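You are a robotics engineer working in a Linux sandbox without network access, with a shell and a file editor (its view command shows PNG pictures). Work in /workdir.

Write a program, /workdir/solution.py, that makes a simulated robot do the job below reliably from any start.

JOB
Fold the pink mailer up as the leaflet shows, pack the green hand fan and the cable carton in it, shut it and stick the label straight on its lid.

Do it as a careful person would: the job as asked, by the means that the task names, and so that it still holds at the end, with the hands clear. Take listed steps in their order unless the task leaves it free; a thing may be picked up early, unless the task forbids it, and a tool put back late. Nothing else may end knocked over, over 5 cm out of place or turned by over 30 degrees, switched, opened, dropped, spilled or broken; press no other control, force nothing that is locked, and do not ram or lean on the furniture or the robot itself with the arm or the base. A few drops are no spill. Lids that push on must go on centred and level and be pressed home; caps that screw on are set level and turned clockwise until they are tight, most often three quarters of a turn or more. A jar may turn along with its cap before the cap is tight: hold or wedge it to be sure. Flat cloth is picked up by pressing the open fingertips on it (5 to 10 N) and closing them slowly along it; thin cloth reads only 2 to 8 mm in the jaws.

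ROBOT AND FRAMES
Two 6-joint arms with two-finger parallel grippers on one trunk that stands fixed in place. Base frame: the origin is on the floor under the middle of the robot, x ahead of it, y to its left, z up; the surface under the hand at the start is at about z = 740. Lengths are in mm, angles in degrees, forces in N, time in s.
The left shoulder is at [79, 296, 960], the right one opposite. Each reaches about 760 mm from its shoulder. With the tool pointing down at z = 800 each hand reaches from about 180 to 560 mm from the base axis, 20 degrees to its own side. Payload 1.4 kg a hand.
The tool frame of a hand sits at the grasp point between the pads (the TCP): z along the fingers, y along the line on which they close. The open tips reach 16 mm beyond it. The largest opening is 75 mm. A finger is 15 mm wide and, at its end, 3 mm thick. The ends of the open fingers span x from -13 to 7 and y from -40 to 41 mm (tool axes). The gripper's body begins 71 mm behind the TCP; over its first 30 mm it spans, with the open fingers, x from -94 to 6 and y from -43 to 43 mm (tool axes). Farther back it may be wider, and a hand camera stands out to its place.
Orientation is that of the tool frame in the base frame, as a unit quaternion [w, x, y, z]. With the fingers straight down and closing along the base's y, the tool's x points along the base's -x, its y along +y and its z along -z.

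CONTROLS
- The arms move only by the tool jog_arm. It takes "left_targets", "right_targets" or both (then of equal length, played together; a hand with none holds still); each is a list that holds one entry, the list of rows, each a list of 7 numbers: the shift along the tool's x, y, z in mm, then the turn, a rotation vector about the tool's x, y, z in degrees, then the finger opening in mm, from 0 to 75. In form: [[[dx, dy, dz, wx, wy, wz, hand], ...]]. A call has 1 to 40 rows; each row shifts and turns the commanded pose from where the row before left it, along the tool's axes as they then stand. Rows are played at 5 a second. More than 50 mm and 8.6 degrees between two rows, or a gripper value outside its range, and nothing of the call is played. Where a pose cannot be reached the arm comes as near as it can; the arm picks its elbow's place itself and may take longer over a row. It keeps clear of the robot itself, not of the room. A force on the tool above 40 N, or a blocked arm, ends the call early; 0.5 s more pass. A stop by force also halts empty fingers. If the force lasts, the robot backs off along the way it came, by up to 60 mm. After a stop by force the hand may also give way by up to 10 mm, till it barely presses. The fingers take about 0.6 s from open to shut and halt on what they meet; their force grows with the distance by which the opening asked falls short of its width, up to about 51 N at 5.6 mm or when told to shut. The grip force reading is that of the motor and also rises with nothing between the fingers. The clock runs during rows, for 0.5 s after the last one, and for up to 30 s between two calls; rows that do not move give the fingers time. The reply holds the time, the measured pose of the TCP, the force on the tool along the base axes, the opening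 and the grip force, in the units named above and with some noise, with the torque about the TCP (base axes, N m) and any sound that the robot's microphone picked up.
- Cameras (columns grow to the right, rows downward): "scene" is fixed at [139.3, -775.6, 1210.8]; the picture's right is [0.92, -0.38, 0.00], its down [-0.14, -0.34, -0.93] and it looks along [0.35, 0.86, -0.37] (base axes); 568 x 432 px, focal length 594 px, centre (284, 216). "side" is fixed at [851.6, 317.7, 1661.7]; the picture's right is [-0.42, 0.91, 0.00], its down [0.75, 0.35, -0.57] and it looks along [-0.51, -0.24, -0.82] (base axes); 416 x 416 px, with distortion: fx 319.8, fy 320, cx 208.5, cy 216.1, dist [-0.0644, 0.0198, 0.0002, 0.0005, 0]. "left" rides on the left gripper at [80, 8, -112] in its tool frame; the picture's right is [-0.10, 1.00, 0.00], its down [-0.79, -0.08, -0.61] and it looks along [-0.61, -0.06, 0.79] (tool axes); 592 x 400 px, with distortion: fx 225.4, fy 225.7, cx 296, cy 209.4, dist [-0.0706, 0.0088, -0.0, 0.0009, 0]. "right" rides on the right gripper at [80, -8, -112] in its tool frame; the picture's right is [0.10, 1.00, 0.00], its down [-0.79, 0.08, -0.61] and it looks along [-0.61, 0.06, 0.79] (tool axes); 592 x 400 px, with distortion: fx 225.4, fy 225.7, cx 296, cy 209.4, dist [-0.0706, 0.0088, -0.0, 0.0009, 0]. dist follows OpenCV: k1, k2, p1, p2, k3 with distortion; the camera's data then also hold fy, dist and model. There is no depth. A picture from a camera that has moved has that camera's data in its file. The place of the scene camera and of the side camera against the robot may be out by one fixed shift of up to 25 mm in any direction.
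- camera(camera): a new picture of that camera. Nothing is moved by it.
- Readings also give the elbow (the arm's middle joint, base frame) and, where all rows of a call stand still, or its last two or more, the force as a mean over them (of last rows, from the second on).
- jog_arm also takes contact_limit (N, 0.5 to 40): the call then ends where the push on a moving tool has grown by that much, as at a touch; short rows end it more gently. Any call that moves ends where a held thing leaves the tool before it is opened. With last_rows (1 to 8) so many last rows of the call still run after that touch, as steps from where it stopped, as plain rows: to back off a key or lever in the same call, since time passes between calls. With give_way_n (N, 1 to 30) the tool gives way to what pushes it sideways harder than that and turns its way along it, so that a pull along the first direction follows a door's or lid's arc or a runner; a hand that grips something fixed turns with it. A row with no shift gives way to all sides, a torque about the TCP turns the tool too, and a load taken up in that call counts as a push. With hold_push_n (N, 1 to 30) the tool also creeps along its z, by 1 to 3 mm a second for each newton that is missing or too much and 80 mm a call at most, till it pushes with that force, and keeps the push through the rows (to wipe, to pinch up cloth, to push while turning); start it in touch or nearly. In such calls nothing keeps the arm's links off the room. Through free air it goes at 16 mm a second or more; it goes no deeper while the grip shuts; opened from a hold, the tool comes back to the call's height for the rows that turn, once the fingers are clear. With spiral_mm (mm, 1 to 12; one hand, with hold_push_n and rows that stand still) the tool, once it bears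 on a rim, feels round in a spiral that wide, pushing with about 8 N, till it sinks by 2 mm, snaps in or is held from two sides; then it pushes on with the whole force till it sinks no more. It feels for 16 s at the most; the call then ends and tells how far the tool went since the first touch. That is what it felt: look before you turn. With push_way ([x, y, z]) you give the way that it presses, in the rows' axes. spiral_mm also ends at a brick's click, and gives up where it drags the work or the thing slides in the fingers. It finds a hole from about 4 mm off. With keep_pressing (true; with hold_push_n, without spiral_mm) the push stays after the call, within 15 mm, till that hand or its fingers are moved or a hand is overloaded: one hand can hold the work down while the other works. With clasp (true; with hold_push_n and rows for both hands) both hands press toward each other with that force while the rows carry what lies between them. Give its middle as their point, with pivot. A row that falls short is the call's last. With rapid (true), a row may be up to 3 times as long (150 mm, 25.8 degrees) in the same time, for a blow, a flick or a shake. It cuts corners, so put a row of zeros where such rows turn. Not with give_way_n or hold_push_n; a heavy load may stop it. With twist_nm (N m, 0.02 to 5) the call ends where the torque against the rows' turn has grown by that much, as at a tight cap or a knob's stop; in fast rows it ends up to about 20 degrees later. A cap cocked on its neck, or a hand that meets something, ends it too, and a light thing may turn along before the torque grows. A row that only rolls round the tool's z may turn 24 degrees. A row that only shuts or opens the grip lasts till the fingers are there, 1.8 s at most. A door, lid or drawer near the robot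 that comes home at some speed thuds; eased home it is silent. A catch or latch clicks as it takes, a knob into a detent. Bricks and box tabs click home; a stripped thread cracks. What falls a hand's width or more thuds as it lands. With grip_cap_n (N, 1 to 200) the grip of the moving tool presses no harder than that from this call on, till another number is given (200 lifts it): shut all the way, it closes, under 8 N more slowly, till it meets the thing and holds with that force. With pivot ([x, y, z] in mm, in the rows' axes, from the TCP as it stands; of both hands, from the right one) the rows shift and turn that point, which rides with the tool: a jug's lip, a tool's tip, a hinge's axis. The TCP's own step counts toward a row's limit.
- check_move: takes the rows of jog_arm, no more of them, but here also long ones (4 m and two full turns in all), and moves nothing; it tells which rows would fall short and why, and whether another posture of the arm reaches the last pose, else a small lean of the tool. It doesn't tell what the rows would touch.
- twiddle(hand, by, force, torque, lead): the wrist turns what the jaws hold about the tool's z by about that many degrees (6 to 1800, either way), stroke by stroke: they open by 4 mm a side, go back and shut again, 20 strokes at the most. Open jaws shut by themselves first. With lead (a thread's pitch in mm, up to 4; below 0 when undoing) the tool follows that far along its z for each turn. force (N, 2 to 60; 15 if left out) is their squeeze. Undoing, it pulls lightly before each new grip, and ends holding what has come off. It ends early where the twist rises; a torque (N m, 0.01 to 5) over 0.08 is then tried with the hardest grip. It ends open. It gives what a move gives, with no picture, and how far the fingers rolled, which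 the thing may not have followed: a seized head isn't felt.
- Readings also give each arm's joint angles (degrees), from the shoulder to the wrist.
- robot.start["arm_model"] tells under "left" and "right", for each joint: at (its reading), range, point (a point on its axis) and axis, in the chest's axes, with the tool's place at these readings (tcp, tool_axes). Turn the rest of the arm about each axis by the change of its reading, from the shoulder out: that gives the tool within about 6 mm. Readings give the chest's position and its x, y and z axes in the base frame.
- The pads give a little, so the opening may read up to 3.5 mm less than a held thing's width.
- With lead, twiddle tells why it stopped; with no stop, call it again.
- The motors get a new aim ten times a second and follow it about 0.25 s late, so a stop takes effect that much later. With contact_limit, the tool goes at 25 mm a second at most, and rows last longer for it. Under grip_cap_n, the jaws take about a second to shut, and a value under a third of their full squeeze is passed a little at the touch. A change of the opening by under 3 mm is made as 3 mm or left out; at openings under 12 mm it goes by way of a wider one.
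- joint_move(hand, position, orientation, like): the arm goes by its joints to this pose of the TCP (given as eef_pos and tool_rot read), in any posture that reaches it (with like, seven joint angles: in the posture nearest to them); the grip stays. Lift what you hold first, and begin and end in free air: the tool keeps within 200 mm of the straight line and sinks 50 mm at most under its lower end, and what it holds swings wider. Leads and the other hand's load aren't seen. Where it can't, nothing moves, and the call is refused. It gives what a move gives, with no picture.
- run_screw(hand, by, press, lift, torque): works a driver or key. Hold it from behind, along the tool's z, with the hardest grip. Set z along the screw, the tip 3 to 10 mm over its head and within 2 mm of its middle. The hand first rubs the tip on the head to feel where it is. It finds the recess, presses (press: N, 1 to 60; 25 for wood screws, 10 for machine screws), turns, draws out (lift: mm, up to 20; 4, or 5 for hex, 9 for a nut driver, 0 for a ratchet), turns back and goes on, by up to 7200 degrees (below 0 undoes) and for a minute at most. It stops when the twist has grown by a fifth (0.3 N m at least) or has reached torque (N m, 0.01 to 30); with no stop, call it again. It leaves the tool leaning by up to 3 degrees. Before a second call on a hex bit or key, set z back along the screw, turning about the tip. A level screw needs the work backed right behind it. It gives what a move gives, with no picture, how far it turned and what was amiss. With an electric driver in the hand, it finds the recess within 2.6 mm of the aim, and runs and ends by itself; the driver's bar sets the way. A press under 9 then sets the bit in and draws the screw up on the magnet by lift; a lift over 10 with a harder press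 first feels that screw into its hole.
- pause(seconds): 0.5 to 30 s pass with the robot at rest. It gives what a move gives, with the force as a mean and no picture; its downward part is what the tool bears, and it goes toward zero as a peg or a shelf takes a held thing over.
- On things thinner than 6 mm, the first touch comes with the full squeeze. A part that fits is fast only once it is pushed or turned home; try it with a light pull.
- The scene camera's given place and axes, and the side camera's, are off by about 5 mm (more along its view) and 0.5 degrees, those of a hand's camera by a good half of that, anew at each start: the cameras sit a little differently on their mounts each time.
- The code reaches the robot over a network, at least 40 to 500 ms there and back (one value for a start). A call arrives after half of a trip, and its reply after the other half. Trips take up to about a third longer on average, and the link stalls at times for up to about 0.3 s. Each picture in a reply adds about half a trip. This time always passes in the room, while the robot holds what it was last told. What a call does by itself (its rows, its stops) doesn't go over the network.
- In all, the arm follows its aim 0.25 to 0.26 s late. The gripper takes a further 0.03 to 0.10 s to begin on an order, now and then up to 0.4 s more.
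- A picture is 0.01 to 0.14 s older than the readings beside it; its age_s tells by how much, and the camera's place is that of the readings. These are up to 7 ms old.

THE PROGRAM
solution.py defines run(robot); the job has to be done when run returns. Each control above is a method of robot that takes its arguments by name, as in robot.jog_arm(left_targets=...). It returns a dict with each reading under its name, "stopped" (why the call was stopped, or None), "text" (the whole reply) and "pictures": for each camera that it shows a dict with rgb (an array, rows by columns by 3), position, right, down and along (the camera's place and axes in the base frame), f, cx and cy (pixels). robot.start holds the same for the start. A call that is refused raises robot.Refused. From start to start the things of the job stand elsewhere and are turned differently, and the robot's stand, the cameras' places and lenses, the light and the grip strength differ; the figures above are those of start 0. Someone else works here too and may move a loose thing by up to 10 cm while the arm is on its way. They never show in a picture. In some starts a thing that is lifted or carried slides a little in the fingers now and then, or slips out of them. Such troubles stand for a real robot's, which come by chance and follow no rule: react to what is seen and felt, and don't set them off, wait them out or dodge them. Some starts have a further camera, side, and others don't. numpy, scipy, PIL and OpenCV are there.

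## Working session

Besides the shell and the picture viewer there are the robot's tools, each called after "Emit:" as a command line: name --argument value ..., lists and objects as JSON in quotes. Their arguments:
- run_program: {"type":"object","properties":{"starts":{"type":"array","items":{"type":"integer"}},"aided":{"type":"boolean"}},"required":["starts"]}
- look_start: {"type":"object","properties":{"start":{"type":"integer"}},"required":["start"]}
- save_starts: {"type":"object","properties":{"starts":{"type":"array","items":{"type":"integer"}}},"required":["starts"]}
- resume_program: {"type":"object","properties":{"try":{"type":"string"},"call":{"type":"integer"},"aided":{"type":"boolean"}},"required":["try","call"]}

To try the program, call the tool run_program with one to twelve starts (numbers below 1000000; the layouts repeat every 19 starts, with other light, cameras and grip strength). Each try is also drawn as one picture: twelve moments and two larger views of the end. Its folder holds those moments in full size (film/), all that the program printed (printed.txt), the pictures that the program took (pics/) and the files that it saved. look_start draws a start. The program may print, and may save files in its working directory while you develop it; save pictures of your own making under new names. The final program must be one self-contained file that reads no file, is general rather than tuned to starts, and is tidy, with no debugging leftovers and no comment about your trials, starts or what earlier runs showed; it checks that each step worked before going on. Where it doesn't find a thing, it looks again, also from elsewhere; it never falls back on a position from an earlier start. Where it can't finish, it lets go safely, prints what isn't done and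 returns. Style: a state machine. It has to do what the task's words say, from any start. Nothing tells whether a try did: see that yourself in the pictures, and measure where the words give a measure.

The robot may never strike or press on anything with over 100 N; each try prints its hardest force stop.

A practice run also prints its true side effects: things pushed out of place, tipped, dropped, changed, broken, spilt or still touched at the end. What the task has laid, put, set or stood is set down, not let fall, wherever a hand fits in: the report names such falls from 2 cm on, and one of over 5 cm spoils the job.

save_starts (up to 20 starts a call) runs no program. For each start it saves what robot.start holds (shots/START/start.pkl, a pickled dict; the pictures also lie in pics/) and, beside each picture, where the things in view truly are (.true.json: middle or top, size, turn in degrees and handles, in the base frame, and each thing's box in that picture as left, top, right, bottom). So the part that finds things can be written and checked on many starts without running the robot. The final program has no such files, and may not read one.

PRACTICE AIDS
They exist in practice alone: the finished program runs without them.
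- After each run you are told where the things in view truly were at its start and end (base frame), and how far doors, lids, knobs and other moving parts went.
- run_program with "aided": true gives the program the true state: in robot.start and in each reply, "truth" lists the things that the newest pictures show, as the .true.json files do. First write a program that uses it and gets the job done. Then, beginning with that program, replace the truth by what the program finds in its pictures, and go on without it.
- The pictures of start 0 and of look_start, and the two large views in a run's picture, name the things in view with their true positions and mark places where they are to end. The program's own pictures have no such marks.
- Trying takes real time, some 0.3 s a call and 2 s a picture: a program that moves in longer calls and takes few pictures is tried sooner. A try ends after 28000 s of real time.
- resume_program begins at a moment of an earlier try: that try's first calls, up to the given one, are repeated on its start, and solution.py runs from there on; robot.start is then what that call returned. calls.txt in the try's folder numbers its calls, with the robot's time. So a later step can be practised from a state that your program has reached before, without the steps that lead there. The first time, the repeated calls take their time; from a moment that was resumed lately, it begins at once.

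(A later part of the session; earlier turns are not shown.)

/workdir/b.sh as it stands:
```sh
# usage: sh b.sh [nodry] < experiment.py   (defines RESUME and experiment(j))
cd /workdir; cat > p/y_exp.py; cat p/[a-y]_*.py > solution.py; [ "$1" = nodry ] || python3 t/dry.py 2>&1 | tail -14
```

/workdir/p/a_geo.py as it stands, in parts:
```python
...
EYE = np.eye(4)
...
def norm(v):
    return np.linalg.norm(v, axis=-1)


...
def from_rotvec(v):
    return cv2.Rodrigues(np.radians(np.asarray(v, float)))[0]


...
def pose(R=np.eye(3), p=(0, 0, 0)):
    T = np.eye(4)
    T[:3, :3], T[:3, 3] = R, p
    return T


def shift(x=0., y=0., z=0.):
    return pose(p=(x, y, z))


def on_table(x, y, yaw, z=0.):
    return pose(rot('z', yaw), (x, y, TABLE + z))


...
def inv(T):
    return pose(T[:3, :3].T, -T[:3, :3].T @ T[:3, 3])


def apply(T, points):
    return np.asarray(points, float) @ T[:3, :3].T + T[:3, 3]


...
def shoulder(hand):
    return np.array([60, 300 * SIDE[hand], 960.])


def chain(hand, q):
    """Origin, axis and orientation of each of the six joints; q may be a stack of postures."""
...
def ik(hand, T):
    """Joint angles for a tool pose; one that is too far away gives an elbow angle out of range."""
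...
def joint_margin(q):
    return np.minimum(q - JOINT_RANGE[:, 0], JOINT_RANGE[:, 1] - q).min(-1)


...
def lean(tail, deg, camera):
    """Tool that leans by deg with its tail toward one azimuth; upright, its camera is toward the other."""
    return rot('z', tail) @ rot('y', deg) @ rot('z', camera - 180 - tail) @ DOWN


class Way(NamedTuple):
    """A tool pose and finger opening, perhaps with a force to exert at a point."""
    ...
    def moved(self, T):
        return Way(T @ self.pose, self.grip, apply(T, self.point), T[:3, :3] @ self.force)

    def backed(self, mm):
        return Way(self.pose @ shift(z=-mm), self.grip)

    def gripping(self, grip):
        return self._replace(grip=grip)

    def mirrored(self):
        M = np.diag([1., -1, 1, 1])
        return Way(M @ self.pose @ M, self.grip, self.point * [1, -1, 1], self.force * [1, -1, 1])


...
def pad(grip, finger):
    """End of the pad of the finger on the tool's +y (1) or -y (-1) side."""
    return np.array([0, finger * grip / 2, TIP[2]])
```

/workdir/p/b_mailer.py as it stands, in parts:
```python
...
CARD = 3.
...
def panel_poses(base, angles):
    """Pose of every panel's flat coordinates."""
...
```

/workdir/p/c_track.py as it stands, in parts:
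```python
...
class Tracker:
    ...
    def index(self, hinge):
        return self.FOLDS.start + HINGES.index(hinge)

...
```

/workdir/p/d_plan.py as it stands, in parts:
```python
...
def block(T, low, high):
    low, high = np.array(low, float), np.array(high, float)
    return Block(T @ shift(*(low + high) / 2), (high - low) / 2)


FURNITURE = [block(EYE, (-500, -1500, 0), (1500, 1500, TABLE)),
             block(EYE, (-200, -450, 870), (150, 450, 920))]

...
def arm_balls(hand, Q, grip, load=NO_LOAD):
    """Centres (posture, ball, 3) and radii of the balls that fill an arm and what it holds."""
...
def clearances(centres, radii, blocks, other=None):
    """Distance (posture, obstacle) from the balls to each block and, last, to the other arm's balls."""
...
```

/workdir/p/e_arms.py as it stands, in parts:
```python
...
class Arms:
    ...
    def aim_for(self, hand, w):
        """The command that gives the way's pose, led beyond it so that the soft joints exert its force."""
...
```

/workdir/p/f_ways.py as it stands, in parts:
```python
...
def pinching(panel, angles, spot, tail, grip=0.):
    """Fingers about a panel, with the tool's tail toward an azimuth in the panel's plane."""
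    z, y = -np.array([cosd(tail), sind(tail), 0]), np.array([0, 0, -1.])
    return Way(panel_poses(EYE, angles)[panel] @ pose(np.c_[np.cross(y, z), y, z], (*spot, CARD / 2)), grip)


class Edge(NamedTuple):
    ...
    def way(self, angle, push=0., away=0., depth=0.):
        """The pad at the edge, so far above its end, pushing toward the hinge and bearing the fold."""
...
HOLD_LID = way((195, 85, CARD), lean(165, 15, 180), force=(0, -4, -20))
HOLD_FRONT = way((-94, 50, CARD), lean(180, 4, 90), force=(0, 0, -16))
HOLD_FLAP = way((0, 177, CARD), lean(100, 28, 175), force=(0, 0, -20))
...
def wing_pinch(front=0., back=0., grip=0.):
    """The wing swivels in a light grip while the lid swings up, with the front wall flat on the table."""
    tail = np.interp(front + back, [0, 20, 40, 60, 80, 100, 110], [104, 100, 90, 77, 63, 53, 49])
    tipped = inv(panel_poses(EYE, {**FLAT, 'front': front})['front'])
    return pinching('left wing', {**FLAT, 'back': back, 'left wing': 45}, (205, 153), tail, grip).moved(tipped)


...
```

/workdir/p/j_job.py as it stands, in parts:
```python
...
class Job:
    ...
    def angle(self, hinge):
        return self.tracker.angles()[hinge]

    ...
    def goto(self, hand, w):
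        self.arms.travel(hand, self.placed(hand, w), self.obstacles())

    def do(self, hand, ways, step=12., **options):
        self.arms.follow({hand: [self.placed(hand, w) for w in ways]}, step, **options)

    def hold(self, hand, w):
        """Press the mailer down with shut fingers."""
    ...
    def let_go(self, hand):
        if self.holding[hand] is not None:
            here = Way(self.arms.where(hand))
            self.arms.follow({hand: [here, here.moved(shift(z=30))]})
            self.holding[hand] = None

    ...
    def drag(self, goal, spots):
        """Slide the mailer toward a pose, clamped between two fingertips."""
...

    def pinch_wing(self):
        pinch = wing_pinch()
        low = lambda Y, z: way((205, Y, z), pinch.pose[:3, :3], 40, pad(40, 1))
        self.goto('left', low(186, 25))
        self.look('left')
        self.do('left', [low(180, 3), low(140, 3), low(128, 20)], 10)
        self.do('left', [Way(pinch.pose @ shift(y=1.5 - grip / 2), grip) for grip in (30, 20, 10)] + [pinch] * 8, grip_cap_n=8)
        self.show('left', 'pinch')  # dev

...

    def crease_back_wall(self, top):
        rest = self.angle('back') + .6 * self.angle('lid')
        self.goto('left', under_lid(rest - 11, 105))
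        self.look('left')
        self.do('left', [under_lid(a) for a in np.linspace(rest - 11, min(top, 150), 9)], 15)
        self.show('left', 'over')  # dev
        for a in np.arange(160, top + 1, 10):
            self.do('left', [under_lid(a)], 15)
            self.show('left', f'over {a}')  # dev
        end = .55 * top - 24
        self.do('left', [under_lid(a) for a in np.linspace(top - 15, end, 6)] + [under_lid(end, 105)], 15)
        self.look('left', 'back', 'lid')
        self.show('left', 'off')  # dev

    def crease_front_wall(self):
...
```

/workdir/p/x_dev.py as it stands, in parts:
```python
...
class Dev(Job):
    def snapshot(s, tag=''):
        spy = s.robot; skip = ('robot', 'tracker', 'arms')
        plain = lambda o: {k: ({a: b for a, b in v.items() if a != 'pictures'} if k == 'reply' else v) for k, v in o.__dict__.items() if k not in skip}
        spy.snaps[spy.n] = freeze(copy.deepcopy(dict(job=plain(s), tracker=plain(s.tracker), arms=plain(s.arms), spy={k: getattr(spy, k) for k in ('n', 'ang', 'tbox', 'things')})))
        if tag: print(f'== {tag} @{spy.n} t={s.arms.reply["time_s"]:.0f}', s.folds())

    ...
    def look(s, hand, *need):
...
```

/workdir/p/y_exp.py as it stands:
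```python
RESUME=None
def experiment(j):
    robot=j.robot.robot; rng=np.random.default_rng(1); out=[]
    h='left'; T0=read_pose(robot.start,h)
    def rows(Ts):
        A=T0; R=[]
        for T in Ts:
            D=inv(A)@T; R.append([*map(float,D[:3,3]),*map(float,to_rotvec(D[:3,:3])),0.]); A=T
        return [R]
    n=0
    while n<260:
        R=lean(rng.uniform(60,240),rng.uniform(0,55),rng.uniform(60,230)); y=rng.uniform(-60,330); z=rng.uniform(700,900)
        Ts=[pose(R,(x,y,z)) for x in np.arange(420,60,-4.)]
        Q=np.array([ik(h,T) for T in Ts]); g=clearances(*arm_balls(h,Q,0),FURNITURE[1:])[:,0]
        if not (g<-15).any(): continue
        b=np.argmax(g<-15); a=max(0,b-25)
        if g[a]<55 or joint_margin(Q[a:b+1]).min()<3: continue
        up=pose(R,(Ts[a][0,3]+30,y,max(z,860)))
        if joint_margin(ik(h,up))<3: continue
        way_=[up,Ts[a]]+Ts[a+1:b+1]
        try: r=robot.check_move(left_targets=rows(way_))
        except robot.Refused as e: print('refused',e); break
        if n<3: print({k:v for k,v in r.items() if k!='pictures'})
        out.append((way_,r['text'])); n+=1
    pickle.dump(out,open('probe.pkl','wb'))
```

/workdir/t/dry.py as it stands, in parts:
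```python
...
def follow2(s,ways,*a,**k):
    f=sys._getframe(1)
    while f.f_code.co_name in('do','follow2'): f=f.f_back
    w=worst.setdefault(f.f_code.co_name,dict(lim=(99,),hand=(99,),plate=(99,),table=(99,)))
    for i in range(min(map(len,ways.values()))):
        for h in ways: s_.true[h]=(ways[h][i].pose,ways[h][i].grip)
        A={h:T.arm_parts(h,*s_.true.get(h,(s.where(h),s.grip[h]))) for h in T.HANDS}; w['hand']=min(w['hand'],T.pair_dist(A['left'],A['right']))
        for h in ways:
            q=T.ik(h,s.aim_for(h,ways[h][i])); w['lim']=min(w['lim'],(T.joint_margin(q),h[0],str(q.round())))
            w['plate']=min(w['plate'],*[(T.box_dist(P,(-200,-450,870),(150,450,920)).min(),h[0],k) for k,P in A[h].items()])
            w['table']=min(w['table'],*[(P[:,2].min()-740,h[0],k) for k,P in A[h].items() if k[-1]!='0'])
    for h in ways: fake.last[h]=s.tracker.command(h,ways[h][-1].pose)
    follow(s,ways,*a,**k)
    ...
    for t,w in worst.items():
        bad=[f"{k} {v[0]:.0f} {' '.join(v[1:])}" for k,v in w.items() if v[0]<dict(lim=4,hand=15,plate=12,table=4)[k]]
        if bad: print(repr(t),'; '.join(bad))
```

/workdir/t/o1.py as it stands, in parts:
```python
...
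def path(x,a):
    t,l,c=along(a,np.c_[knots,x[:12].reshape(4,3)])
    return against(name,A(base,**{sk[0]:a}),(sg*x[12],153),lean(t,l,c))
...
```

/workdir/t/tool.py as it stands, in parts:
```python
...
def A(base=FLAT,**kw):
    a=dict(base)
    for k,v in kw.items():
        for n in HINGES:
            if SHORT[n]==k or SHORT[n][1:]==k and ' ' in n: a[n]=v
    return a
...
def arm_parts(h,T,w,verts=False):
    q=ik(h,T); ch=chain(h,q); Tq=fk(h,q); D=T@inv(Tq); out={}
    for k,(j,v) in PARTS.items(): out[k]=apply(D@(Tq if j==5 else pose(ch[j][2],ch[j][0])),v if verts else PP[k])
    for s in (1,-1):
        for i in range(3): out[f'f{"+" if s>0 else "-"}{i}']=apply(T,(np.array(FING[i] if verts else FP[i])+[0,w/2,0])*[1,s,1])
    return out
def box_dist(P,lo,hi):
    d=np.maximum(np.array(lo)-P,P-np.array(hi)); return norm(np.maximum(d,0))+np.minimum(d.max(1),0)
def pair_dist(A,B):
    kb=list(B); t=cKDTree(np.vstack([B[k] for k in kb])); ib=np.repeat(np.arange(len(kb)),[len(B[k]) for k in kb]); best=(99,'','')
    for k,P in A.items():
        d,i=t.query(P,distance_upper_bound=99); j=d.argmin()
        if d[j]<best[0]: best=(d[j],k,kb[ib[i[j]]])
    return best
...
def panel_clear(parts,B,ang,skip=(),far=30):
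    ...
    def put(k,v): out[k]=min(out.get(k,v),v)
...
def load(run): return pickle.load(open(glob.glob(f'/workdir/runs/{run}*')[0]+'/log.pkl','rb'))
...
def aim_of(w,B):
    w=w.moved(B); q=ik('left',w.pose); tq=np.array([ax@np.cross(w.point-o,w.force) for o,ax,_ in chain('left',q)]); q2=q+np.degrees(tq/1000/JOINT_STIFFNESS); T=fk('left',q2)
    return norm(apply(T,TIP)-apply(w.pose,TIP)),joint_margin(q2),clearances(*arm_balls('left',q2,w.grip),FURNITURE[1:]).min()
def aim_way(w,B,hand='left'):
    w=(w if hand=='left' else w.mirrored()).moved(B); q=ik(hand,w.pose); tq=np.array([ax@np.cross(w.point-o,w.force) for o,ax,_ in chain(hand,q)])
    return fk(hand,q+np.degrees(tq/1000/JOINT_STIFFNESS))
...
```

View /workdir/tmp/a.png

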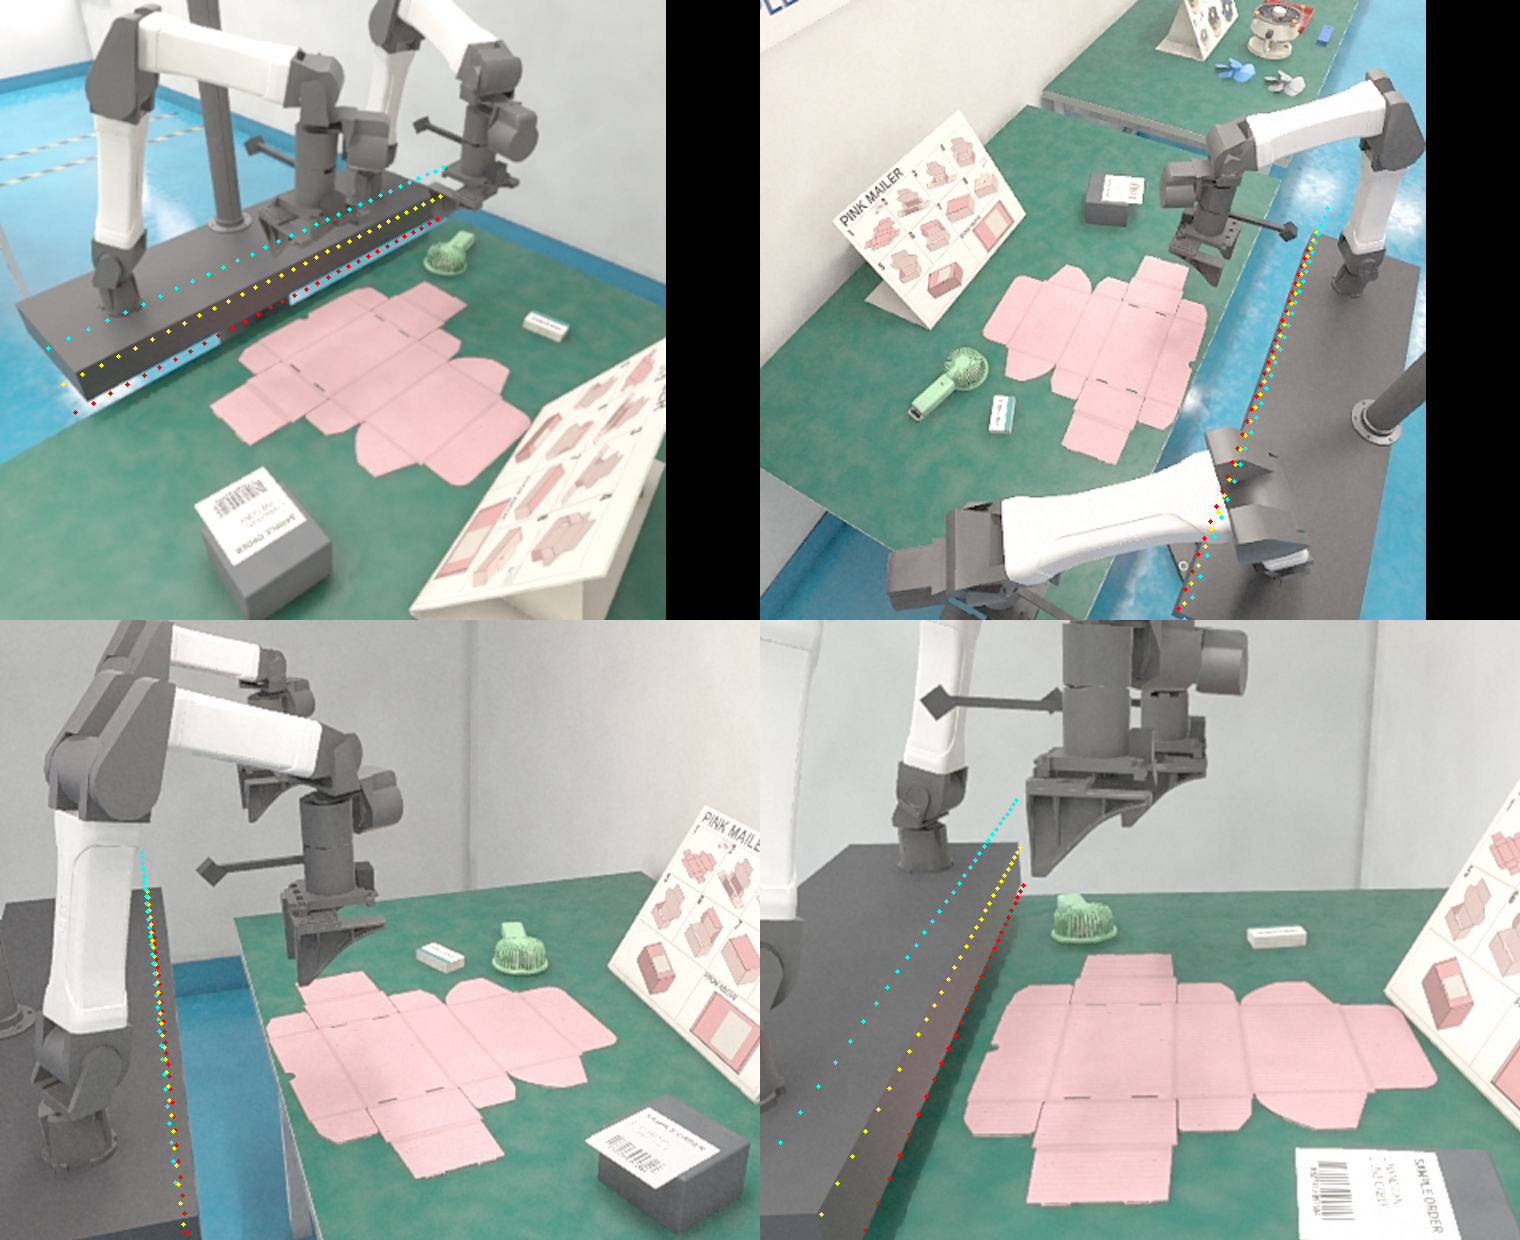

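```bash
cd /workdir; cat > tmp/r1.py <<'E'
import sys,re; sys.path.insert(0,'/workdir/t')
from tool import *
out,free=pickle.load(open('tmp/bound.pkl','rb'))
for S,name in ((out,'bound'),(free,'free')):
  by={}
  for T in S:
    P=arm_parts('left',T,0); g=sorted((box_dist(V,(-200,-450,790),(150,450,850)).min(),k) for k,V in P.items()); by.setdefault(g[0][1],[]).append(round(g[0][0]))
    if g[0][0]>22 and name=='bound': print(g[0],ik('left',T).round(),apply(T,(87,8,-121)).round())
  for k,v in by.items(): print(name,k,len(v),sorted(v)[:40])
E
python3 tmp/r1.py
```

```text
(np.float64(34.04902879728158), 'f-0') [  9. -43. 152.  57.  96. -30.] [ 82. 374. 997.]
(np.float64(72.84129204308775), 'f-0') [  7. -15. 138.  52.  79.  -4.] [ 132.  301. 1000.]
(np.float64(38.84606876887063), 'f+0') [-19.  11. 135.  62.  64.  11.] [ 159.  296. 1018.]
(np.float64(29.91792254247173), 'rail') [ 35.  19. 149.  -4.  47. -51.] [243. 230. 787.]
(np.float64(25.481412528290644), 'rail') [ -23.    8.  165.    2.   60. -109.] [218. 459. 817.]
(np.float64(47.49861748203223), 'rail') [ 31. -12. 148.  41.  87. -45.] [195. 332. 954.]
(np.float64(30.972188969589546), 'rail') [ 42.   1. 146.  32.  91. -47.] [223. 291. 935.]
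(np.float64(29.442840668832616), 'rail') [ 18.  31. 163. -35.  41. -66.] [245. 287. 734.]
(np.float64(27.504991087642566), 'rail') [ 32.  13. 152.   7.  72. -71.] [276. 292. 837.]
(np.float64(37.7350901146375), 'rail') [ 26. -20. 156.  33.  79. -76.] [243. 341. 927.]
(np.float64(37.87423744715052), 'rail') [   8.  -17.  155.   42.   89. -101.] [261. 399. 948.]
(np.float64(25.52686271178228), 'rail') [ 54.  -9. 156.  27. 131. -47.] [194. 295. 996.]
(np.float64(28.45554389374342), 'rail') [ 51.  10. 144.  -3.  70. -30.] [227. 175. 849.]
(np.float64(22.720909337518066), 'rail') [ 56.   1. 156. -14.  93. -30.] [209. 212. 864.]
(np.float64(28.1129860820866), 'rail') [ 21.  -3. 152.  31.  86. -83.] [272. 355. 919.]
(np.float64(22.471741744683328), 'rail') [ 53.  10. 159. -27.  86. -29.] [209. 214. 825.]
(np.float64(26.237376186983436), 'rail') [ 28.   4. 154.  13.  73. -77.] [278. 310. 861.]
(np.float64(48.80751542856617), 'f-0') [ 40. -11. 140.  44.  81. -31.] [184. 284. 970.]
(np.float64(23.67163338121142), 'rail') [ 15.  -0. 164.   6.  98. -56.] [187. 388. 892.]
(np.float64(42.451894297086646), 'rail') [ 39. -12. 149.  40.  94. -57.] [225. 316. 965.]
(np.float64(33.77652514902039), 'rail') [ 37.  -8. 149.  27.  68. -62.] [246. 277. 899.]
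(np.float64(41.35540780610805), 'cam') [ -8.   9. 141.  57.  52. -97.] [222. 398. 859.]
(np.float64(45.02546229716823), 'f+0') [ 43.  -0. 155. -17.  53.  93.] [ 112.   70. 1004.]
(np.float64(51.26450382042807), 'f-0') [-10. -32. 154.  53.  72. -96.] [195. 433. 950.]
(np.float64(27.554777243780023), 'rail') [ 46.  19. 147.  13.  98. -40.] [220. 270. 880.]
(np.float64(33.6323725860893), 'rail') [ 39.  10. 140.  15.  50. -35.] [221. 213. 854.]
(np.float64(28.812152605647555), 'rail') [ -16.   28.  142.   36.   66. -103.] [228. 450. 795.]
(np.float64(29.61741261193187), 'rail') [ 62.  -4. 162. -27. 100. -60.] [257. 194. 910.]
(np.float64(23.50994562921621), 'rail') [ 51.  11. 134.  35.  91. -62.] [284. 216. 937.]
(np.float64(27.56821155710361), 'rail') [ 50.  14. 145.  10.  87. -36.] [223. 233. 870.]
(np.float64(38.17050299503635), 'rail') [ 43.  -4. 146.  35.  87. -65.] [260. 279. 939.]
(np.float64(28.694665088048826), 'rail') [ 49.  -3. 158.  -6.  90. -56.] [258. 245. 892.]
(np.float64(46.70059423089441), 'f-0') [ 52.   1. 132.  24.  61. -37.] [234. 166. 917.]
(np.float64(34.97522730414423), 'rail') [ 28.  -5. 151.  25.  51. -79.] [268. 273. 861.]
(np.float64(23.02545801661989), 'rail') [ 45.  -2. 146.  38. 103. -51.] [230. 291. 972.]
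(np.float64(37.73927911728223), 'rail') [ 23.  -7. 151.  32.  54. -87.] [271. 298. 871.]
(np.float64(23.361742265563407), 'cam') [ 50. -13. 155.   3.  77. -16.] [170. 220. 888.]
(np.float64(25.616783552497054), 'rail') [ 49.  17. 151.  -4.  91. -44.] [235. 248. 848.]
(np.float64(29.85375469407312), 'rail') [  -8.    1.  149.   49.   43. -110.] [236. 375. 842.]
(np.float64(29.144616901787543), 'rail') [ 20. -11. 157.  28.  93. -64.] [214. 375. 932.]
(np.float64(32.00655363034525), 'rail') [ 54. -12. 148.  42. 108. -48.] [209. 286. 994.]
(np.float64(41.76155482709266), 'f-2') [ 40.  -8. 148.  37.  86. -73.] [267. 289. 945.]
(np.float64(26.415960487401907), 'f-0') [ 32. -28. 144.  62.  98.  53.] [  62.  190. 1004.]
(np.float64(29.113626055402527), 'rail') [ 52.  10. 134.  36.  92. -46.] [246. 227. 941.]
(np.float64(27.569891000473717), 'rail') [ 55.  23. 145. -21.  75. -23.] [219. 155. 800.]
(np.float64(24.885558157619187), 'rail') [ 49.  23. 151. -21.  79. -51.] [265. 212. 807.]
(np.float64(27.862510282306943), 'rail') [ 19.  15. 157.   7.  83. -80.] [262. 362. 846.]
(np.float64(24.33138526170756), 'rail') [ 48.  30. 141.   4.  84. -55.] [269. 226. 819.]
(np.float64(32.35746594912011), 'rail') [ 51.  26. 134. -10.  43. -51.] [284.  92. 793.]
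(np.float64(29.065765120082432), 'rail') [ 41.  34. 141. -16.  41. -61.] [289. 155. 741.]
(np.float64(42.86312029592741), 'rail') [ 26. -13. 150.  40.  95. -42.] [177. 351. 962.]
(np.float64(28.726998445115612), 'cam') [ -8.  -9. 158.  25.  74. -76.] [195. 431. 889.]
(np.float64(26.03925051481624), 'f-0') [ -12.  -18.  144.   72.   65. -109.] [210. 423. 943.]
(np.float64(30.50523940677431), 'rail') [ 51.  -8. 156.  -4.  75. -52.] [249. 212. 883.]
bound cam 39 [-5, -5, -1, -1, -1, 3, 3, 5, 5, 5, 6, 9, 9, 9, 9, 9, 9, 9, 10, 10, 10, 10, 10, 10, 10, 10, 10, 11, 11, 11, 11, 12, 15, 15, 17, 22, 23, 29, 41]
bound f-0 9 [18, 18, 26, 26, 34, 47, 49, 51, 73]
bound f+0 2 [39, 45]
bound rail 48 [2, 5, 6, 7, 8, 17, 21, 22, 23, 23, 24, 24, 24, 25, 25, 26, 26, 26, 28, 28, 28, 28, 28, 28, 28, 29, 29, 29, 29, 29, 29, 30, 30, 30, 31, 31, 32, 32, 34, 34]
bound barrel 1 [14]
bound pitch 3 [15, 16, 18]
bound boom 1 [5]
bound f-2 1 [42]
free pitch 2 [25, 37]
free barrel 5 [13, 23, 27, 39, 46]
free rail 5 [19, 36, 37, 42, 43]
free cam 52 [7, 10, 10, 10, 11, 11, 13, 16, 17, 17, 17, 18, 19, 19, 19, 20, 20, 20, 21, 22, 24, 24, 26, 27, 27, 28, 28, 28, 28, 29, 30, 31, 31, 32, 35, 37, 38, 38, 38, 40]
free f+0 3 [29, 31, 31]
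free boom 1 [7]
free f-0 2 [20, 48]
```

```bash
cd /workdir; cat > tmp/r1.py <<'E'
import sys,re; sys.path.insert(0,'/workdir/t')
from tool import *
out,free=pickle.load(open('tmp/bound.pkl','rb'))
def seg(P,a,b):
    t=np.clip((P-a)@(b-a)/((b-a)@(b-a)),0,1); return norm(P-a-t[:,None]*(b-a))
for S,name in ((out,'bound'),(free,'free')):
  by={}
  for T in S:
    P=arm_parts('left',T,75); ch=chain('left',ik('left',T))
    g=[(box_dist(V,(-200,-450,790),(150,450,850)).min(),k) for k,V in P.items()]
    g+=[(seg(V,np.array([60,300,850.]),np.array([60,300,960.])).min()-40,'base') for k,V in P.items() if k!='fore']
    g+=[(seg(V,ch[1][0],ch[2][0]).min()-35,'upper') for k,V in P.items() if k!='fore']
    g.sort(); by.setdefault(g[0][1],[]).append(round(g[0][0]))
    if g[0][0]>18 and name=='bound': print(g[0],ik('left',T).round(),apply(T,(87,8,-121)).round())
  for k,v in by.items(): print(name,k,len(v),sorted(v)[:40])
L=load('042'); l=L[-1]; T=L[-2]['aim']['right']
for i,r in enumerate(l['rows']['right_targets'][0]):
    T=T@pose(from_rotvec(r[3:6]),r[:3])
    print([min((round(box_dist(V,(-200,-450,790),(150,450,850)).min()),k) for k,V in arm_parts('right',T,w).items()) for w in (0,75)])
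E
python3 tmp/r1.py
```

```text
(np.float64(18.700402791477245), 'f-2') [ 54.  -9. 156.  27. 131. -47.] [194. 295. 996.]
(np.float64(21.733587396667296), 'cam') [ 49.  29. 123.   0.  64.  47.] [155.  33. 892.]
bound cam 33 [-5, -5, -1, -1, -1, 3, 3, 5, 5, 5, 6, 9, 9, 9, 9, 9, 9, 9, 10, 10, 10, 10, 10, 10, 10, 10, 10, 11, 11, 11, 11, 12, 22]
bound upper 6 [8, 10, 11, 12, 12, 14]
bound f+0 2 [13, 13]
bound f-2 34 [9, 10, 10, 11, 11, 11, 12, 12, 12, 12, 12, 12, 12, 12, 12, 12, 13, 13, 13, 13, 13, 13, 13, 13, 13, 14, 14, 14, 14, 14, 15, 15, 15, 19]
bound f-1 12 [14, 14, 14, 15, 15, 15, 15, 15, 15, 15, 16, 16]
bound rail 5 [2, 5, 6, 7, 8]
bound barrel 1 [14]
bound f-0 7 [12, 12, 13, 14, 14, 16, 18]
bound pitch 3 [15, 16, 18]
bound boom 1 [5]
free pitch 2 [25, 37]
free barrel 3 [13, 23, 27]
free f+2 4 [19, 26, 26, 35]
free f-2 3 [13, 14, 14]
free f+0 3 [16, 18, 25]
free cam 40 [7, 10, 10, 10, 11, 11, 13, 16, 17, 17, 17, 18, 19, 20, 20, 20, 21, 22, 24, 24, 26, 27, 27, 28, 28, 29, 30, 31, 31, 32, 38, 38, 38, 40, 40, 41, 44, 45, 48, 53]
free boom 1 [7]
free base 4 [31, 34, 35, 41]
free f-0 4 [14, 16, 36, 41]
free upper 4 [28, 30, 30, 39]
free f-1 2 [18, 26]
[(20, 'rail'), (5, 'f+2')]
[(19, 'rail'), (5, 'f+2')]
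[(19, 'rail'), (5, 'f+2')]
[(16, 'rail'), (2, 'f+2')]
[(14, 'rail'), (-1, 'f+2')]
[(11, 'rail'), (-5, 'f+2')]
[(8, 'rail'), (-8, 'f+2')]
```

```bash
cd /workdir
python3 - <<'E'
f='p/d_plan.py'; s=open(f).read()
s=s.replace('''block(EYE, (-200, -450, 870), (150, 450, 920))]''','''block(EYE, (-200, -450, 790), (150, 450, 850)),
             block(EYE, (20, 260, 850), (100, 340, 990)),
             block(EYE, (20, -340, 850), (100, -260, 990)),
             block(EYE, (-100, -35, 850), (0, 35, 1800))]''')
open(f,'w').write(s)
f='t/tool.py'; s=open(f).read()
s=s.replace('870','790').replace('920','850')
s=s.replace('''def pair_dist''','''def seg_dist(P,a,b):
    t=np.clip((P-a)@(b-a)/((b-a)@(b-a)),0,1); return norm(P-a-t[:,None]*(b-a))
def body_gap(h,T,w):
    P=arm_parts(h,T,w); ch=chain(h,ik(h,T)); V=np.vstack([v for k,v in P.items() if k!='fore']); sh=shoulder(h)
    return min(min((box_dist(v,(-200,-450,790),(150,450,850)).min(),k) for k,v in P.items()),(seg_dist(V,sh-[0,0,110],sh).min()-40,'foot'),(seg_dist(V,ch[1][0],ch[2][0]).min()-35,'upper'))
def pair_dist''')
s=s.replace("put('plate',min((box_dist(V,(-200,-450,790),(150,450,850)).min(),k) for k,V in P.items()))","g=body_gap('left',T,w.grip); put('body',(g[0]-14,g[1]))")
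s=s.replace("clearances(*arm_balls('left',q2,w.grip),FURNITURE[1:]).min()","body_gap('left',T,w.grip)[0]")
open(f,'w').write(s)
f='t/dry.py'; s=open(f).read()
s=s.replace("w['plate']=min(w['plate'],*[(T.box_dist(P,(-200,-450,870),(150,450,920)).min(),h[0],k) for k,P in A[h].items()])","w['plate']=min(w['plate'],(*T.body_gap(h,s.aim_for(h,ways[h][i]),ways[h][i].grip),h[0]))").replace('plate=12','plate=20')
open(f,'w').write(s)
E
sed -i 's/870,920/790,850/' t/lg.py
cat > tmp/r1.py <<'E'
import sys; sys.path.insert(0,'/workdir/t')
from tool import *
def tipped(a): return inv(panel_poses(EYE,A(front=a))['front'])
def ok(f,b,tail,x):
    w=pinching('left wing',A(back=b,Lwin=45),(205,153),tail); c=panel_clear(arm_parts('left',w.pose,0),EYE,A(back=b,Lwin=45,front=f),('Lwin',))[0]
    w=w.moved(tipped(f)); m=c+5
    for y in (0,100):
        T=on_table(x,y,0)@w.pose; m=min(m,joint_margin(ik('left',T)))
        if m>-5: m=min(m,body_gap('left',T,0)[0]-14)
    return max(m,-9)
for f,b,xs in [(0,b,(320,365)) for b in (80,100,110,120,130,140)]+[(f,45,(365,395)) for f in (0,30,50,60,70)]:
    print(f,b,*[f"{tail}:"+'/'.join(f"{ok(f,b,tail,x):.0f}" for x in xs) for tail in (90,80,70,60,50,45,40,30)])
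E
python3 tmp/r1.py
```

```text
0 80 90:1/8 80:12/22 70:21/30 60:30/35 50:35/35 45:28/28 40:19/19 30:5/5
0 100 90:-9/-9 80:-9/-9 70:-9/5 60:3/11 50:10/18 45:14/22 40:18/19 30:5/5
0 110 90:-9/-9 80:-9/-9 70:-9/-9 60:-9/-8 50:-9/3 45:-3/7 40:3/10 30:5/5
0 120 90:-9/-9 80:-9/-9 70:-9/-9 60:-9/-9 50:-9/-9 45:-9/-8 40:-9/-9 30:-9/3
0 130 90:-9/-9 80:-9/-9 70:-9/-9 60:-9/-9 50:-9/-9 45:-9/-9 40:-9/-9 30:-9/-9
0 140 90:-9/-9 80:-9/-9 70:-9/-9 60:-9/-9 50:-9/-9 45:-9/-9 40:-9/-9 30:-9/-9
0 45 90:35/35 80:35/35 70:35/35 60:26/19 50:7/-9 45:-7/-9 40:-9/-9 30:-9/-9
30 45 90:22/29 80:31/35 70:35/35 60:35/35 50:35/35 45:28/28 40:19/19 30:5/5
50 45 90:-4/4 80:6/11 70:16/20 60:26/30 50:35/35 45:28/28 40:19/19 30:5/5
60 45 90:-9/-9 80:-5/-5 70:4/7 60:14/17 50:23/26 45:27/28 40:19/19 30:5/5
70 45 90:-9/-9 80:-9/-9 70:-5/-5 60:3/4 50:12/13 45:7/17 40:4/19 30:5/5
```

```bash
cd /workdir; cat > tmp/r1.py <<'E'
import sys; sys.path.insert(0,'/workdir/t')
from tool import *
def tipped(a): return inv(panel_poses(EYE,A(front=a))['front'])
def show(v):
    H=way((v[0],v[1],CARD),lean(v[2],v[3],v[4]),force=(0,0,-v[5])); out=[]
    for x,y in ((365,0),(365,100),(395,100)):
        B=on_table(x,-y,0); a=aim_of(H,B); P=arm_parts('left',B@H.pose,0)
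        out.append(f"off{a[0]:.0f} lim{a[1]:.0f} aimplate{a[2]:.0f}")
    print(v,out,[f"{k}:%.0f %s %s"%panel_clear(P,B@tipped(k),A(front=k,back=50,lid=3),('front',)) for k in (55,62,68)])
for v in [(-90,50,180,5,90,15),(-90,50,180,12,90,15),(-90,70,130,15,90,15),(-90,70,120,20,90,15),(-90,70,140,20,100,15)]: show(v)
E
python3 tmp/r1.py
```

```text
(-90, 50, 180, 5, 90, 15) ['off31 lim60 aimplate60', 'off43 lim48 aimplate60', 'off46 lim45 aimplate89'] ['55:13 yawm lid', '62:0 yawm lid', '68:0 yawm back']
(-90, 50, 180, 12, 90, 15) ['off37 lim55 aimplate45', 'off47 lim52 aimplate46', 'off51 lim50 aimplate74'] ['55:24 f+0 base', '62:10 pitch lid', '68:0 yawm lid']
(-90, 70, 130, 15, 90, 15) ['off48 lim41 aimplate42', 'off56 lim64 aimplate45', 'off60 lim65 aimplate72'] ['55:20 yawm lid', '62:0 yawm lid', '68:0 yawm lid']
(-90, 70, 120, 20, 90, 15) ['off57 lim35 aimplate38', 'off66 lim56 aimplate41', 'off69 lim61 aimplate68'] ['55:19 yawm lid', '62:0 yawm lid', '68:0 yawm lid']
(-90, 70, 140, 20, 100, 15) ['off54 lim36 aimplate30', 'off62 lim59 aimplate33', 'off66 lim63 aimplate60'] ['55:24 f+0 base', '62:6 yawm lid', '68:0 yawm lid']
```

```bash
cd /workdir; python3 - <<'E'
f='p/f_ways.py'; s=open(f).read()
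s=s.replace("[0, 20, 40, 60, 80, 100, 110], [104, 100, 90, 77, 63, 53, 49]","[0, 20, 40, 60, 80, 100], [97, 95, 85, 72, 57, 46]")
s=s.replace("way((-94, 50, CARD), lean(180, 4, 90), force=(0, 0, -16))","way((-90, 50, CARD), lean(180, 17, 90), force=(0, 0, -15))")
open(f,'w').write(s)
f='p/j_job.py'; s=open(f).read()
a=s.index('    def pinch_wing'); b=s.index('    def crease_back_wall')
s=s[:a]+'''    def release_wing(self, back):
        here = wing_pinch(back=back)
        wide = Way(here.pose @ shift(y=15), 40)
        self.do('left', [here.gripping(40), wide, wide, wide.backed(45)], grip_cap_n=200)
        self.look('left', 'back', 'lid')
        self.show('left', 'off')  # dev

    def raise_back_wall(self):
        pinch = wing_pinch()
        low = lambda Y, z: way((205, Y, z), pinch.pose[:3, :3], 40, pad(40, 1))
        self.goto('left', low(186, 25))
        self.look('left')
        self.do('left', [low(180, 3), low(140, 3), low(128, 20)], 10)
        self.do('left', [Way(pinch.pose @ shift(y=1.5 - grip / 2), grip) for grip in (30, 20, 10)] + [pinch] * 8, grip_cap_n=8)
        self.show('left', 'pinch')  # dev
        self.do('left', [wing_pinch(back=a) for a in (10, 20, 30, 40, 50, 60)])
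        self.show('left', 'raised')  # dev
        self.do('left', [wing_pinch(back=a) for a in (70, 80, 90, 102)])
        self.show('left', 'raised')  # dev
        self.do('left', [wing_pinch(back=a) for a in (90, 75, 60, 46)])
        self.release_wing(46)

    def raise_front_wall(self):
        back = self.angle('back') + self.angle('lid') / 2
        pinch = wing_pinch(back=back)
        wide = Way(pinch.pose @ shift(y=18), 40)
        self.goto('left', wide.backed(45))
        self.look('left')
        self.do('left', [wide, pinch.gripping(15)] + [pinch] * 8, grip_cap_n=8)
        self.show('left', 'pinch')  # dev
        self.do('left', [wing_pinch(a, back) for a in (10, 20, 30)])
        self.show('left', 'raised')  # dev
        self.do('left', [wing_pinch(a, back) for a in (40, 50, 62)])
        self.show('left', 'raised')  # dev
        self.do('left', [wing_pinch(a, back) for a in (50, 40, 28)])
        self.let_go('right')
        self.do('left', [wing_pinch(a, back) for a in (20, 10, 0)])
        self.show('left', 'down')  # dev
        self.release_wing(back)

'''+s[b:]
open(f,'w').write(s)
E
sh b.sh <<'E'
RESUME=('038',47)
def experiment(j):
    j.raise_back_wall(); j.snapshot('half')
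    j.drag(on_table(368,20,0),[(0,267)]); j.snapshot('B')
    j.hold('right',HOLD_FRONT); j.raise_front_wall(); j.snapshot('front0')
    j.hold('right',HOLD_FLAP); j.crease_back_wall(172); j.snapshot('back'); j.crease_front_wall(); j.snapshot('front')
E
```

```text
ease [[51, 48]]
lag [array([0., 0.]), array([0., 0.])]  box[328, 9, 742, -1, 0]
dry done, t=100
'let_go' table -1 r f-1
```

Emit:
resume_program --try "runs/038_start2" --call 47 --aided true

```text
start 2: the program ran to its end; ended at 202 s after 47 calls; force stops 0; side effects: mb right side is still touched; picture: runs/044_start2/film.png
truly, at the start (base frame, mm): pink mailer middle [318.0, -10.0, 741.0], turned -92.0 degrees; green hand fan middle [248.0, 391.0, 761.0], turned -166.0 degrees; pink mailer inside top [322.0, -10.0, 743.0], turned -92.0 degrees; cable carton middle [532.0, 304.0, 749.0], turned -173.0 degrees; label middle [503.0, -377.0, 815.0], turned -97.0 degrees; pink mailer left inner wall middle [325.0, 222.0, 741.0], turned to 0.0 degrees (shut 90.0, open 0.0); pink mailer left wall top middle [324.0, 182.0, 741.0], turned to 0.0 degrees (shut 90.0, open 0.0); pink mailer left outer wall middle [322.0, 141.0, 741.0], turned to 0.0 degrees (shut 90.0, open 0.0); pink mailer left back ear middle [420.0, 125.0, 741.0], turned to 0.0 degrees (shut 90.0, open 0.0); pink mailer right front ear middle [216.0, -144.0, 741.0], turned to -0.0 degrees (shut 90.0, open 0.0); pink mailer right outer wall middle [313.0, -160.0, 741.0], turned to -0.0 degrees (shut 90.0, open 0.0); pink mailer left front ear middle [224.0, 131.0, 741.0], turned to -0.0 degrees (shut 90.0, open 0.0); pink mailer front wall middle [219.0, -7.0, 741.0], turned to 0.0 degrees (shut 90.0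, open 0.0); pink mailer right wall top middle [312.0, -201.0, 741.0], turned to 0.0 degrees (shut 90.0, open 0.0); pink mailer right back ear middle [412.0, -150.0, 741.0], turned to 0.0 degrees (shut 90.0, open 0.0); pink mailer right inner wall middle [311.0, -242.0, 741.0], turned to 0.0 degrees (shut 90.0, open 0.0)
truly, at the end (base frame, mm): pink mailer middle [419.0, -26.0, 741.0], turned -76.0 degrees; green hand fan middle [248.0, 391.0, 761.0], turned -166.0 degrees; pink mailer inside top [423.0, -25.0, 743.0], turned -76.0 degrees; cable carton middle [499.0, 227.0, 749.0], turned -169.0 degrees; label middle [503.0, -377.0, 815.0], turned -97.0 degrees; pink mailer right wall top middle [466.0, -212.0, 741.0], turned to 0.8 degrees (shut 90.0, open 0.0); pink mailer right outer wall middle [456.0, -173.0, 741.0], turned to -0.1 degrees (shut 90.0, open 0.0); pink mailer right inner wall middle [476.0, -251.0, 742.0], turned to 0.1 degrees (shut 90.0, open 0.0); pink mailer right back ear middle [519.0, -143.0, 777.0], turned to -1.2 degrees (shut 90.0, open 0.0); pink mailer right front ear middle [361.0, -183.0, 756.0], turned to 1.2 degrees (shut 90.0, open 0.0); pink mailer left lid wing middle [439.0, 111.0, 872.0], turned to 22.6 degrees (shut 90.0, open 0.0); pink mailer right lid wing middle [512.0, -137.0, 874.0], turned to 0.9 degrees (shut 90.0, open 0.0); pink mailer left back ear middle [452.0, 124.0, 777.0], turned to -1.2 degrees (shut 90.0, open 0.0); label feeder middle [536.0, -382.0, 777.0], turned -97.0 degrees; pink mailer back wall middle [485.0, -10.0, 779.0], turned to 79.9 degrees (shut 90.0, open 0.0); pink mailer left wall top middle [372.0, 160.0, 742.0], turned to -0.1 degrees (shut 90.0, open 0.0)
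truly, parts that move: pink mailer left inner wall turns from 90 (shut) to 0 (open) degrees: 0 at the start, 0 to 0 on the way, -0 at the end; pink mailer left wall top turns from 90 (shut) to 0 (open) degrees: 0 at the start, -0.1 to 0 on the way, -0.1 at the end; pink mailer left outer wall turns from 90 (shut) to 0 (open) degrees: 0 at the start, -0.2 to 0.1 on the way, 0.1 at the end; pink mailer left back ear turns from 90 (shut) to 0 (open) degrees: 0 at the start, -1.2 to 0 on the way, -1.2 at the end; pink mailer right front ear turns from 90 (shut) to 0 (open) degrees: -0 at the start, -0 to 4 on the way, 1.2 at the end; pink mailer right outer wall turns from 90 (shut) to 0 (open) degrees: -0 at the start, -0.1 to 4.9 on the way, -0.1 at the end; pink mailer left front ear turns from 90 (shut) to 0 (open) degrees: -0 at the start, -0.4 to -0 on the way, -0.4 at the end; pink mailer front wall turns from 90 (shut) to 0 (open) degrees: 0 at the start, 0 to 55.4 on the way, 22.7 at the end
#51 pinch l[205 127  29] e[-2  0  2] F[-5  0  1] w2 Lwin=44 box[327, 9, 743, -1, 1]
#52 raised l[117 129 138] e[8 2 4] F[4 0 0] w5 back=33 lid=15 Lwin=40 Rfe=4 Rout=5 Rtop=3 box[309, 10, 758, 5, 7]
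#53 raised l[ 21 132 142] e[14  2 16] F[5 1 2] w8 back=33? lid=15 Lwin=49 box[309, 11, 746, 5, 2]
#56 off l[165 154 136] e[-1  1 -4] F[ 0 -1 -1] w40 back=26 Lwin=24 box[310, 11, 741, 4, 0]
== half @56 t=114 back=26 Lwin=24 box[310, 11, 741, 4, 0]
ease [[39, 50]]
lag [array([15.5,  5.2]), array([10.6, -2.7])]  box[361, 16, 743, 1, 1]
lag [array([-8.7,  4.4]), array([ 3.8, -3.7])]  box[377, 16, 744, -1, 2]
lag [array([-10.5,   4.1]), array([ 1.2, -3.8])]  box[379, 17, 742, -1, 0]
lag [array([-6.3,  3.8]), array([ 1.2, -4. ])]  box[378, 17, 742, -1, 0]
#70 drag l[  8 277  35] e[-1  1 -2] F[ 0  0 -2] w0  box[373, 17, 742, 0, 1]
== B @70 t=135 back=26? Lwin=24? box[373, 17, 742, 0, 1]
#72 hold r[-95 -50   1] e[26 23 26] F[ 0  0 15] w0  box[373, 17, 741, 0, 0]
#75 pinch l[175 129  86] e[-3  2 -3] F[0 0 1] w3 back=25 Lwin=44 box[373, 18, 742, 0, 0]
#76 raised l[ 97 130 183] e[ -2   3 -11] F[ 6  0 -1] w3 front=22 back=37 Lwin=45 box[368, 18, 766, 0, 23]
#77 raised l[-28 133 238] e[ 0  4 -6] F[ 3  1 -2] w3 front=55 back=36 lid=-3 Lwin=45 box[346, 18, 793, 0, 56]
#80 down l[175 127  96] e[-3  0  7] F[-3  1  2] w3 front=23 back=30 lid=6 Lwin=36 box[421, -26, 741, 14, 0]
#82 off l[168 175 105] e[-1  0 -3] F[ 1  0 -1] w40 front=23 back=27 Lwin=24 box[419, -26, 741, 14, 0]
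== front0 @82 t=170 front=23 back=27 Lwin=24 box[419, -26, 741, 14, 0]
#84 hold r[  -2 -179   -1] e[31 18 50] F[ 2  0 18] w0  box[419, -26, 741, 14, 0]
#88 over l[-44  54  88] e[11 -6 12] F[4 0 3] w0 front=23 back=137 lid=12 Lwin=24 Rbe=-3 box[419, -26, 742, 14, 0]
#89 over 160 l[-54  54  69] e[13 -6 15] F[1 0 7] w0 front=23 back=137? lid=25 Lwin=24 Rbe=-6 box[419, -26, 741, 14, 0]
#90 over 170 l[-58  54  45] e[16 -6 15] F[2 1 5] w0 front=23 back=141 lid=45 Lwin=23 Rbe=-10 box[419, -26, 741, 14, 0]
#94 off l[131 187 154] e[-2  2 -2] F[-2 -1  0] w0 front=23? back=80 lid=45? Lwin=23 box[419, -26, 741, 14, 0]
== back @94 t=200 front=23? back=80 lid=45? Lwin=23 box[419, -26, 741, 14, 0]
TROUBLE 94 no free way for the left arm ['experiment', 'crease_front_wall', 'goto', 'travel', 'find_path']
== end @94 t=200 front=23? back=80 lid=45? Lwin=23 box[419, -26, 741, 14, 0]
```

```bash
cd /workdir
cat > tmp/r1.py <<'E'
import sys; sys.path.insert(0,'/workdir/t')
from tool import *
def tipped(a): return inv(panel_poses(EYE,A(front=a))['front'])
def show(v,states):
    H=way((v[0],v[1],CARD),lean(v[2],v[3],v[4]),force=(v[6],0,-v[5])); out=[]
    for x,y in ((320,0),(320,100)):
        B=on_table(x,-y,0); a=aim_of(H,B); P=arm_parts('left',B@H.pose,0); d=aim_way(H,B)[:3,3]-(B@H.pose)[:3,3]
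        out.append(f"d{d.round()} lim{a[1]:.0f} aimplate{a[2]:.0f}")
    print(v,out,["%.0f %s %s"%panel_clear(P,B@T,a,sk) for T,a,sk in states])
S=[(tipped(k),A(front=k,back=5,lid=3),('front',)) for k in (60,66,72)]
for v in [(-85,50,180,0,90,14,0),(-85,50,180,4,90,14,0),(-85,50,180,4,90,14,1),(-85,50,180,4,80,14,1),(-85,30,180,4,90,14,1)]: show(v,S)
S=[(EYE,A(front=28,back=k,lid=6),('base',)) for k in (70,80,90)]
for v in [(-15,20,180,8,90,20,0),(-15,20,150,12,110,20,0),(0,0,180,12,90,20,0),(0,20,120,15,110,20,0),(-10,-20,180,12,100,20,0)]:
    show(v,S); H=way((v[0],v[1],CARD),lean(v[2],v[3],v[4]),force=(v[6],0,-v[5])); B=on_table(320,50,0)
    print('    hands',["%.0f %s %s"%min(pair_dist(arm_parts('left',B@wing_pinch(back=b).pose,0),arm_parts('right',T,0)) for T in (B@H.mirrored().pose,aim_way(H,B,'right'))) for b in (70,80,90)])
E
python3 tmp/r1.py
```

```text
(-85, 50, 180, 0, 90, 14, 0) ['d[ -9.   4. -20.] lim58 aimplate33', 'd[ -9.   9. -31.] lim47 aimplate33'] ['16 rail base', '8 rail base', '0 rail base']
(-85, 50, 180, 4, 90, 14, 0) ['d[-12.   6. -20.] lim55 aimplate25', 'd[-12.  11. -31.] lim50 aimplate25'] ['19 f+0 base', '14 rail base', '6 rail base']
(-85, 50, 180, 4, 90, 14, 1) ['d[ -7.   4. -19.] lim55 aimplate28', 'd[ -6.  10. -31.] lim50 aimplate29'] ['19 f+0 base', '14 rail base', '6 rail base']
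(-85, 50, 180, 4, 80, 14, 1) ['d[ -8.   5. -19.] lim54 aimplate12', 'd[ -8.  10. -31.] lim51 aimplate12'] ['18 f+0 base', '14 rail base', '6 rail base']
(-85, 30, 180, 4, 90, 14, 1) ['d[ -7.   5. -21.] lim60 aimplate28', 'd[ -6.  11. -34.] lim47 aimplate29'] ['19 f+0 base', '14 rail base', '6 rail base']
(-15, 20, 180, 8, 90, 20, 0) ['d[-29.  16. -40.] lim58 aimplate76', 'd[-28.  23. -59.] lim42 aimplate78'] ['30  ', '30  ', '17 yawm lid']
    hands ['36 rail yawm', '18 rail yawm', '9 rail yawm']
(-15, 20, 150, 12, 110, 20, 0) ['d[-34.  29. -37.] lim63 aimplate58', 'd[-31.  37. -55.] lim51 aimplate60'] ['30  ', '29 rail lid', '7 yawm tuck']
    hands ['49 rail yawm', '33 rail yawm', '19 rail yawm']
(0, 0, 180, 12, 90, 20, 0) ['d[-35.  21. -46.] lim57 aimplate81', 'd[-33.  26. -66.] lim40 aimplate85'] ['30  ', '30  ', '17 yawm Rwin']
    hands ['19 rail yawm', '2 rail yawm', '1 f-2 yawm']
(0, 20, 120, 15, 110, 20, 0) ['d[-38.  39. -39.] lim60 aimplate75', 'd[-36.  50. -56.] lim55 aimplate78'] ['27 rail lid', '10 rail lid', '0 rail lid']
    hands ['62 rail yawm', '48 rail yawm', '44 rail yawm']
(-10, -20, 180, 12, 100, 20, 0) ['d[-32.  21. -47.] lim55 aimplate73', 'd[-30.  26. -68.] lim33 aimplate78'] ['30  ', '30  ', '23 rail Rwin']
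    hands ['3 rail yawm', '2 rail yawm', '0 f+1 yawm']
```

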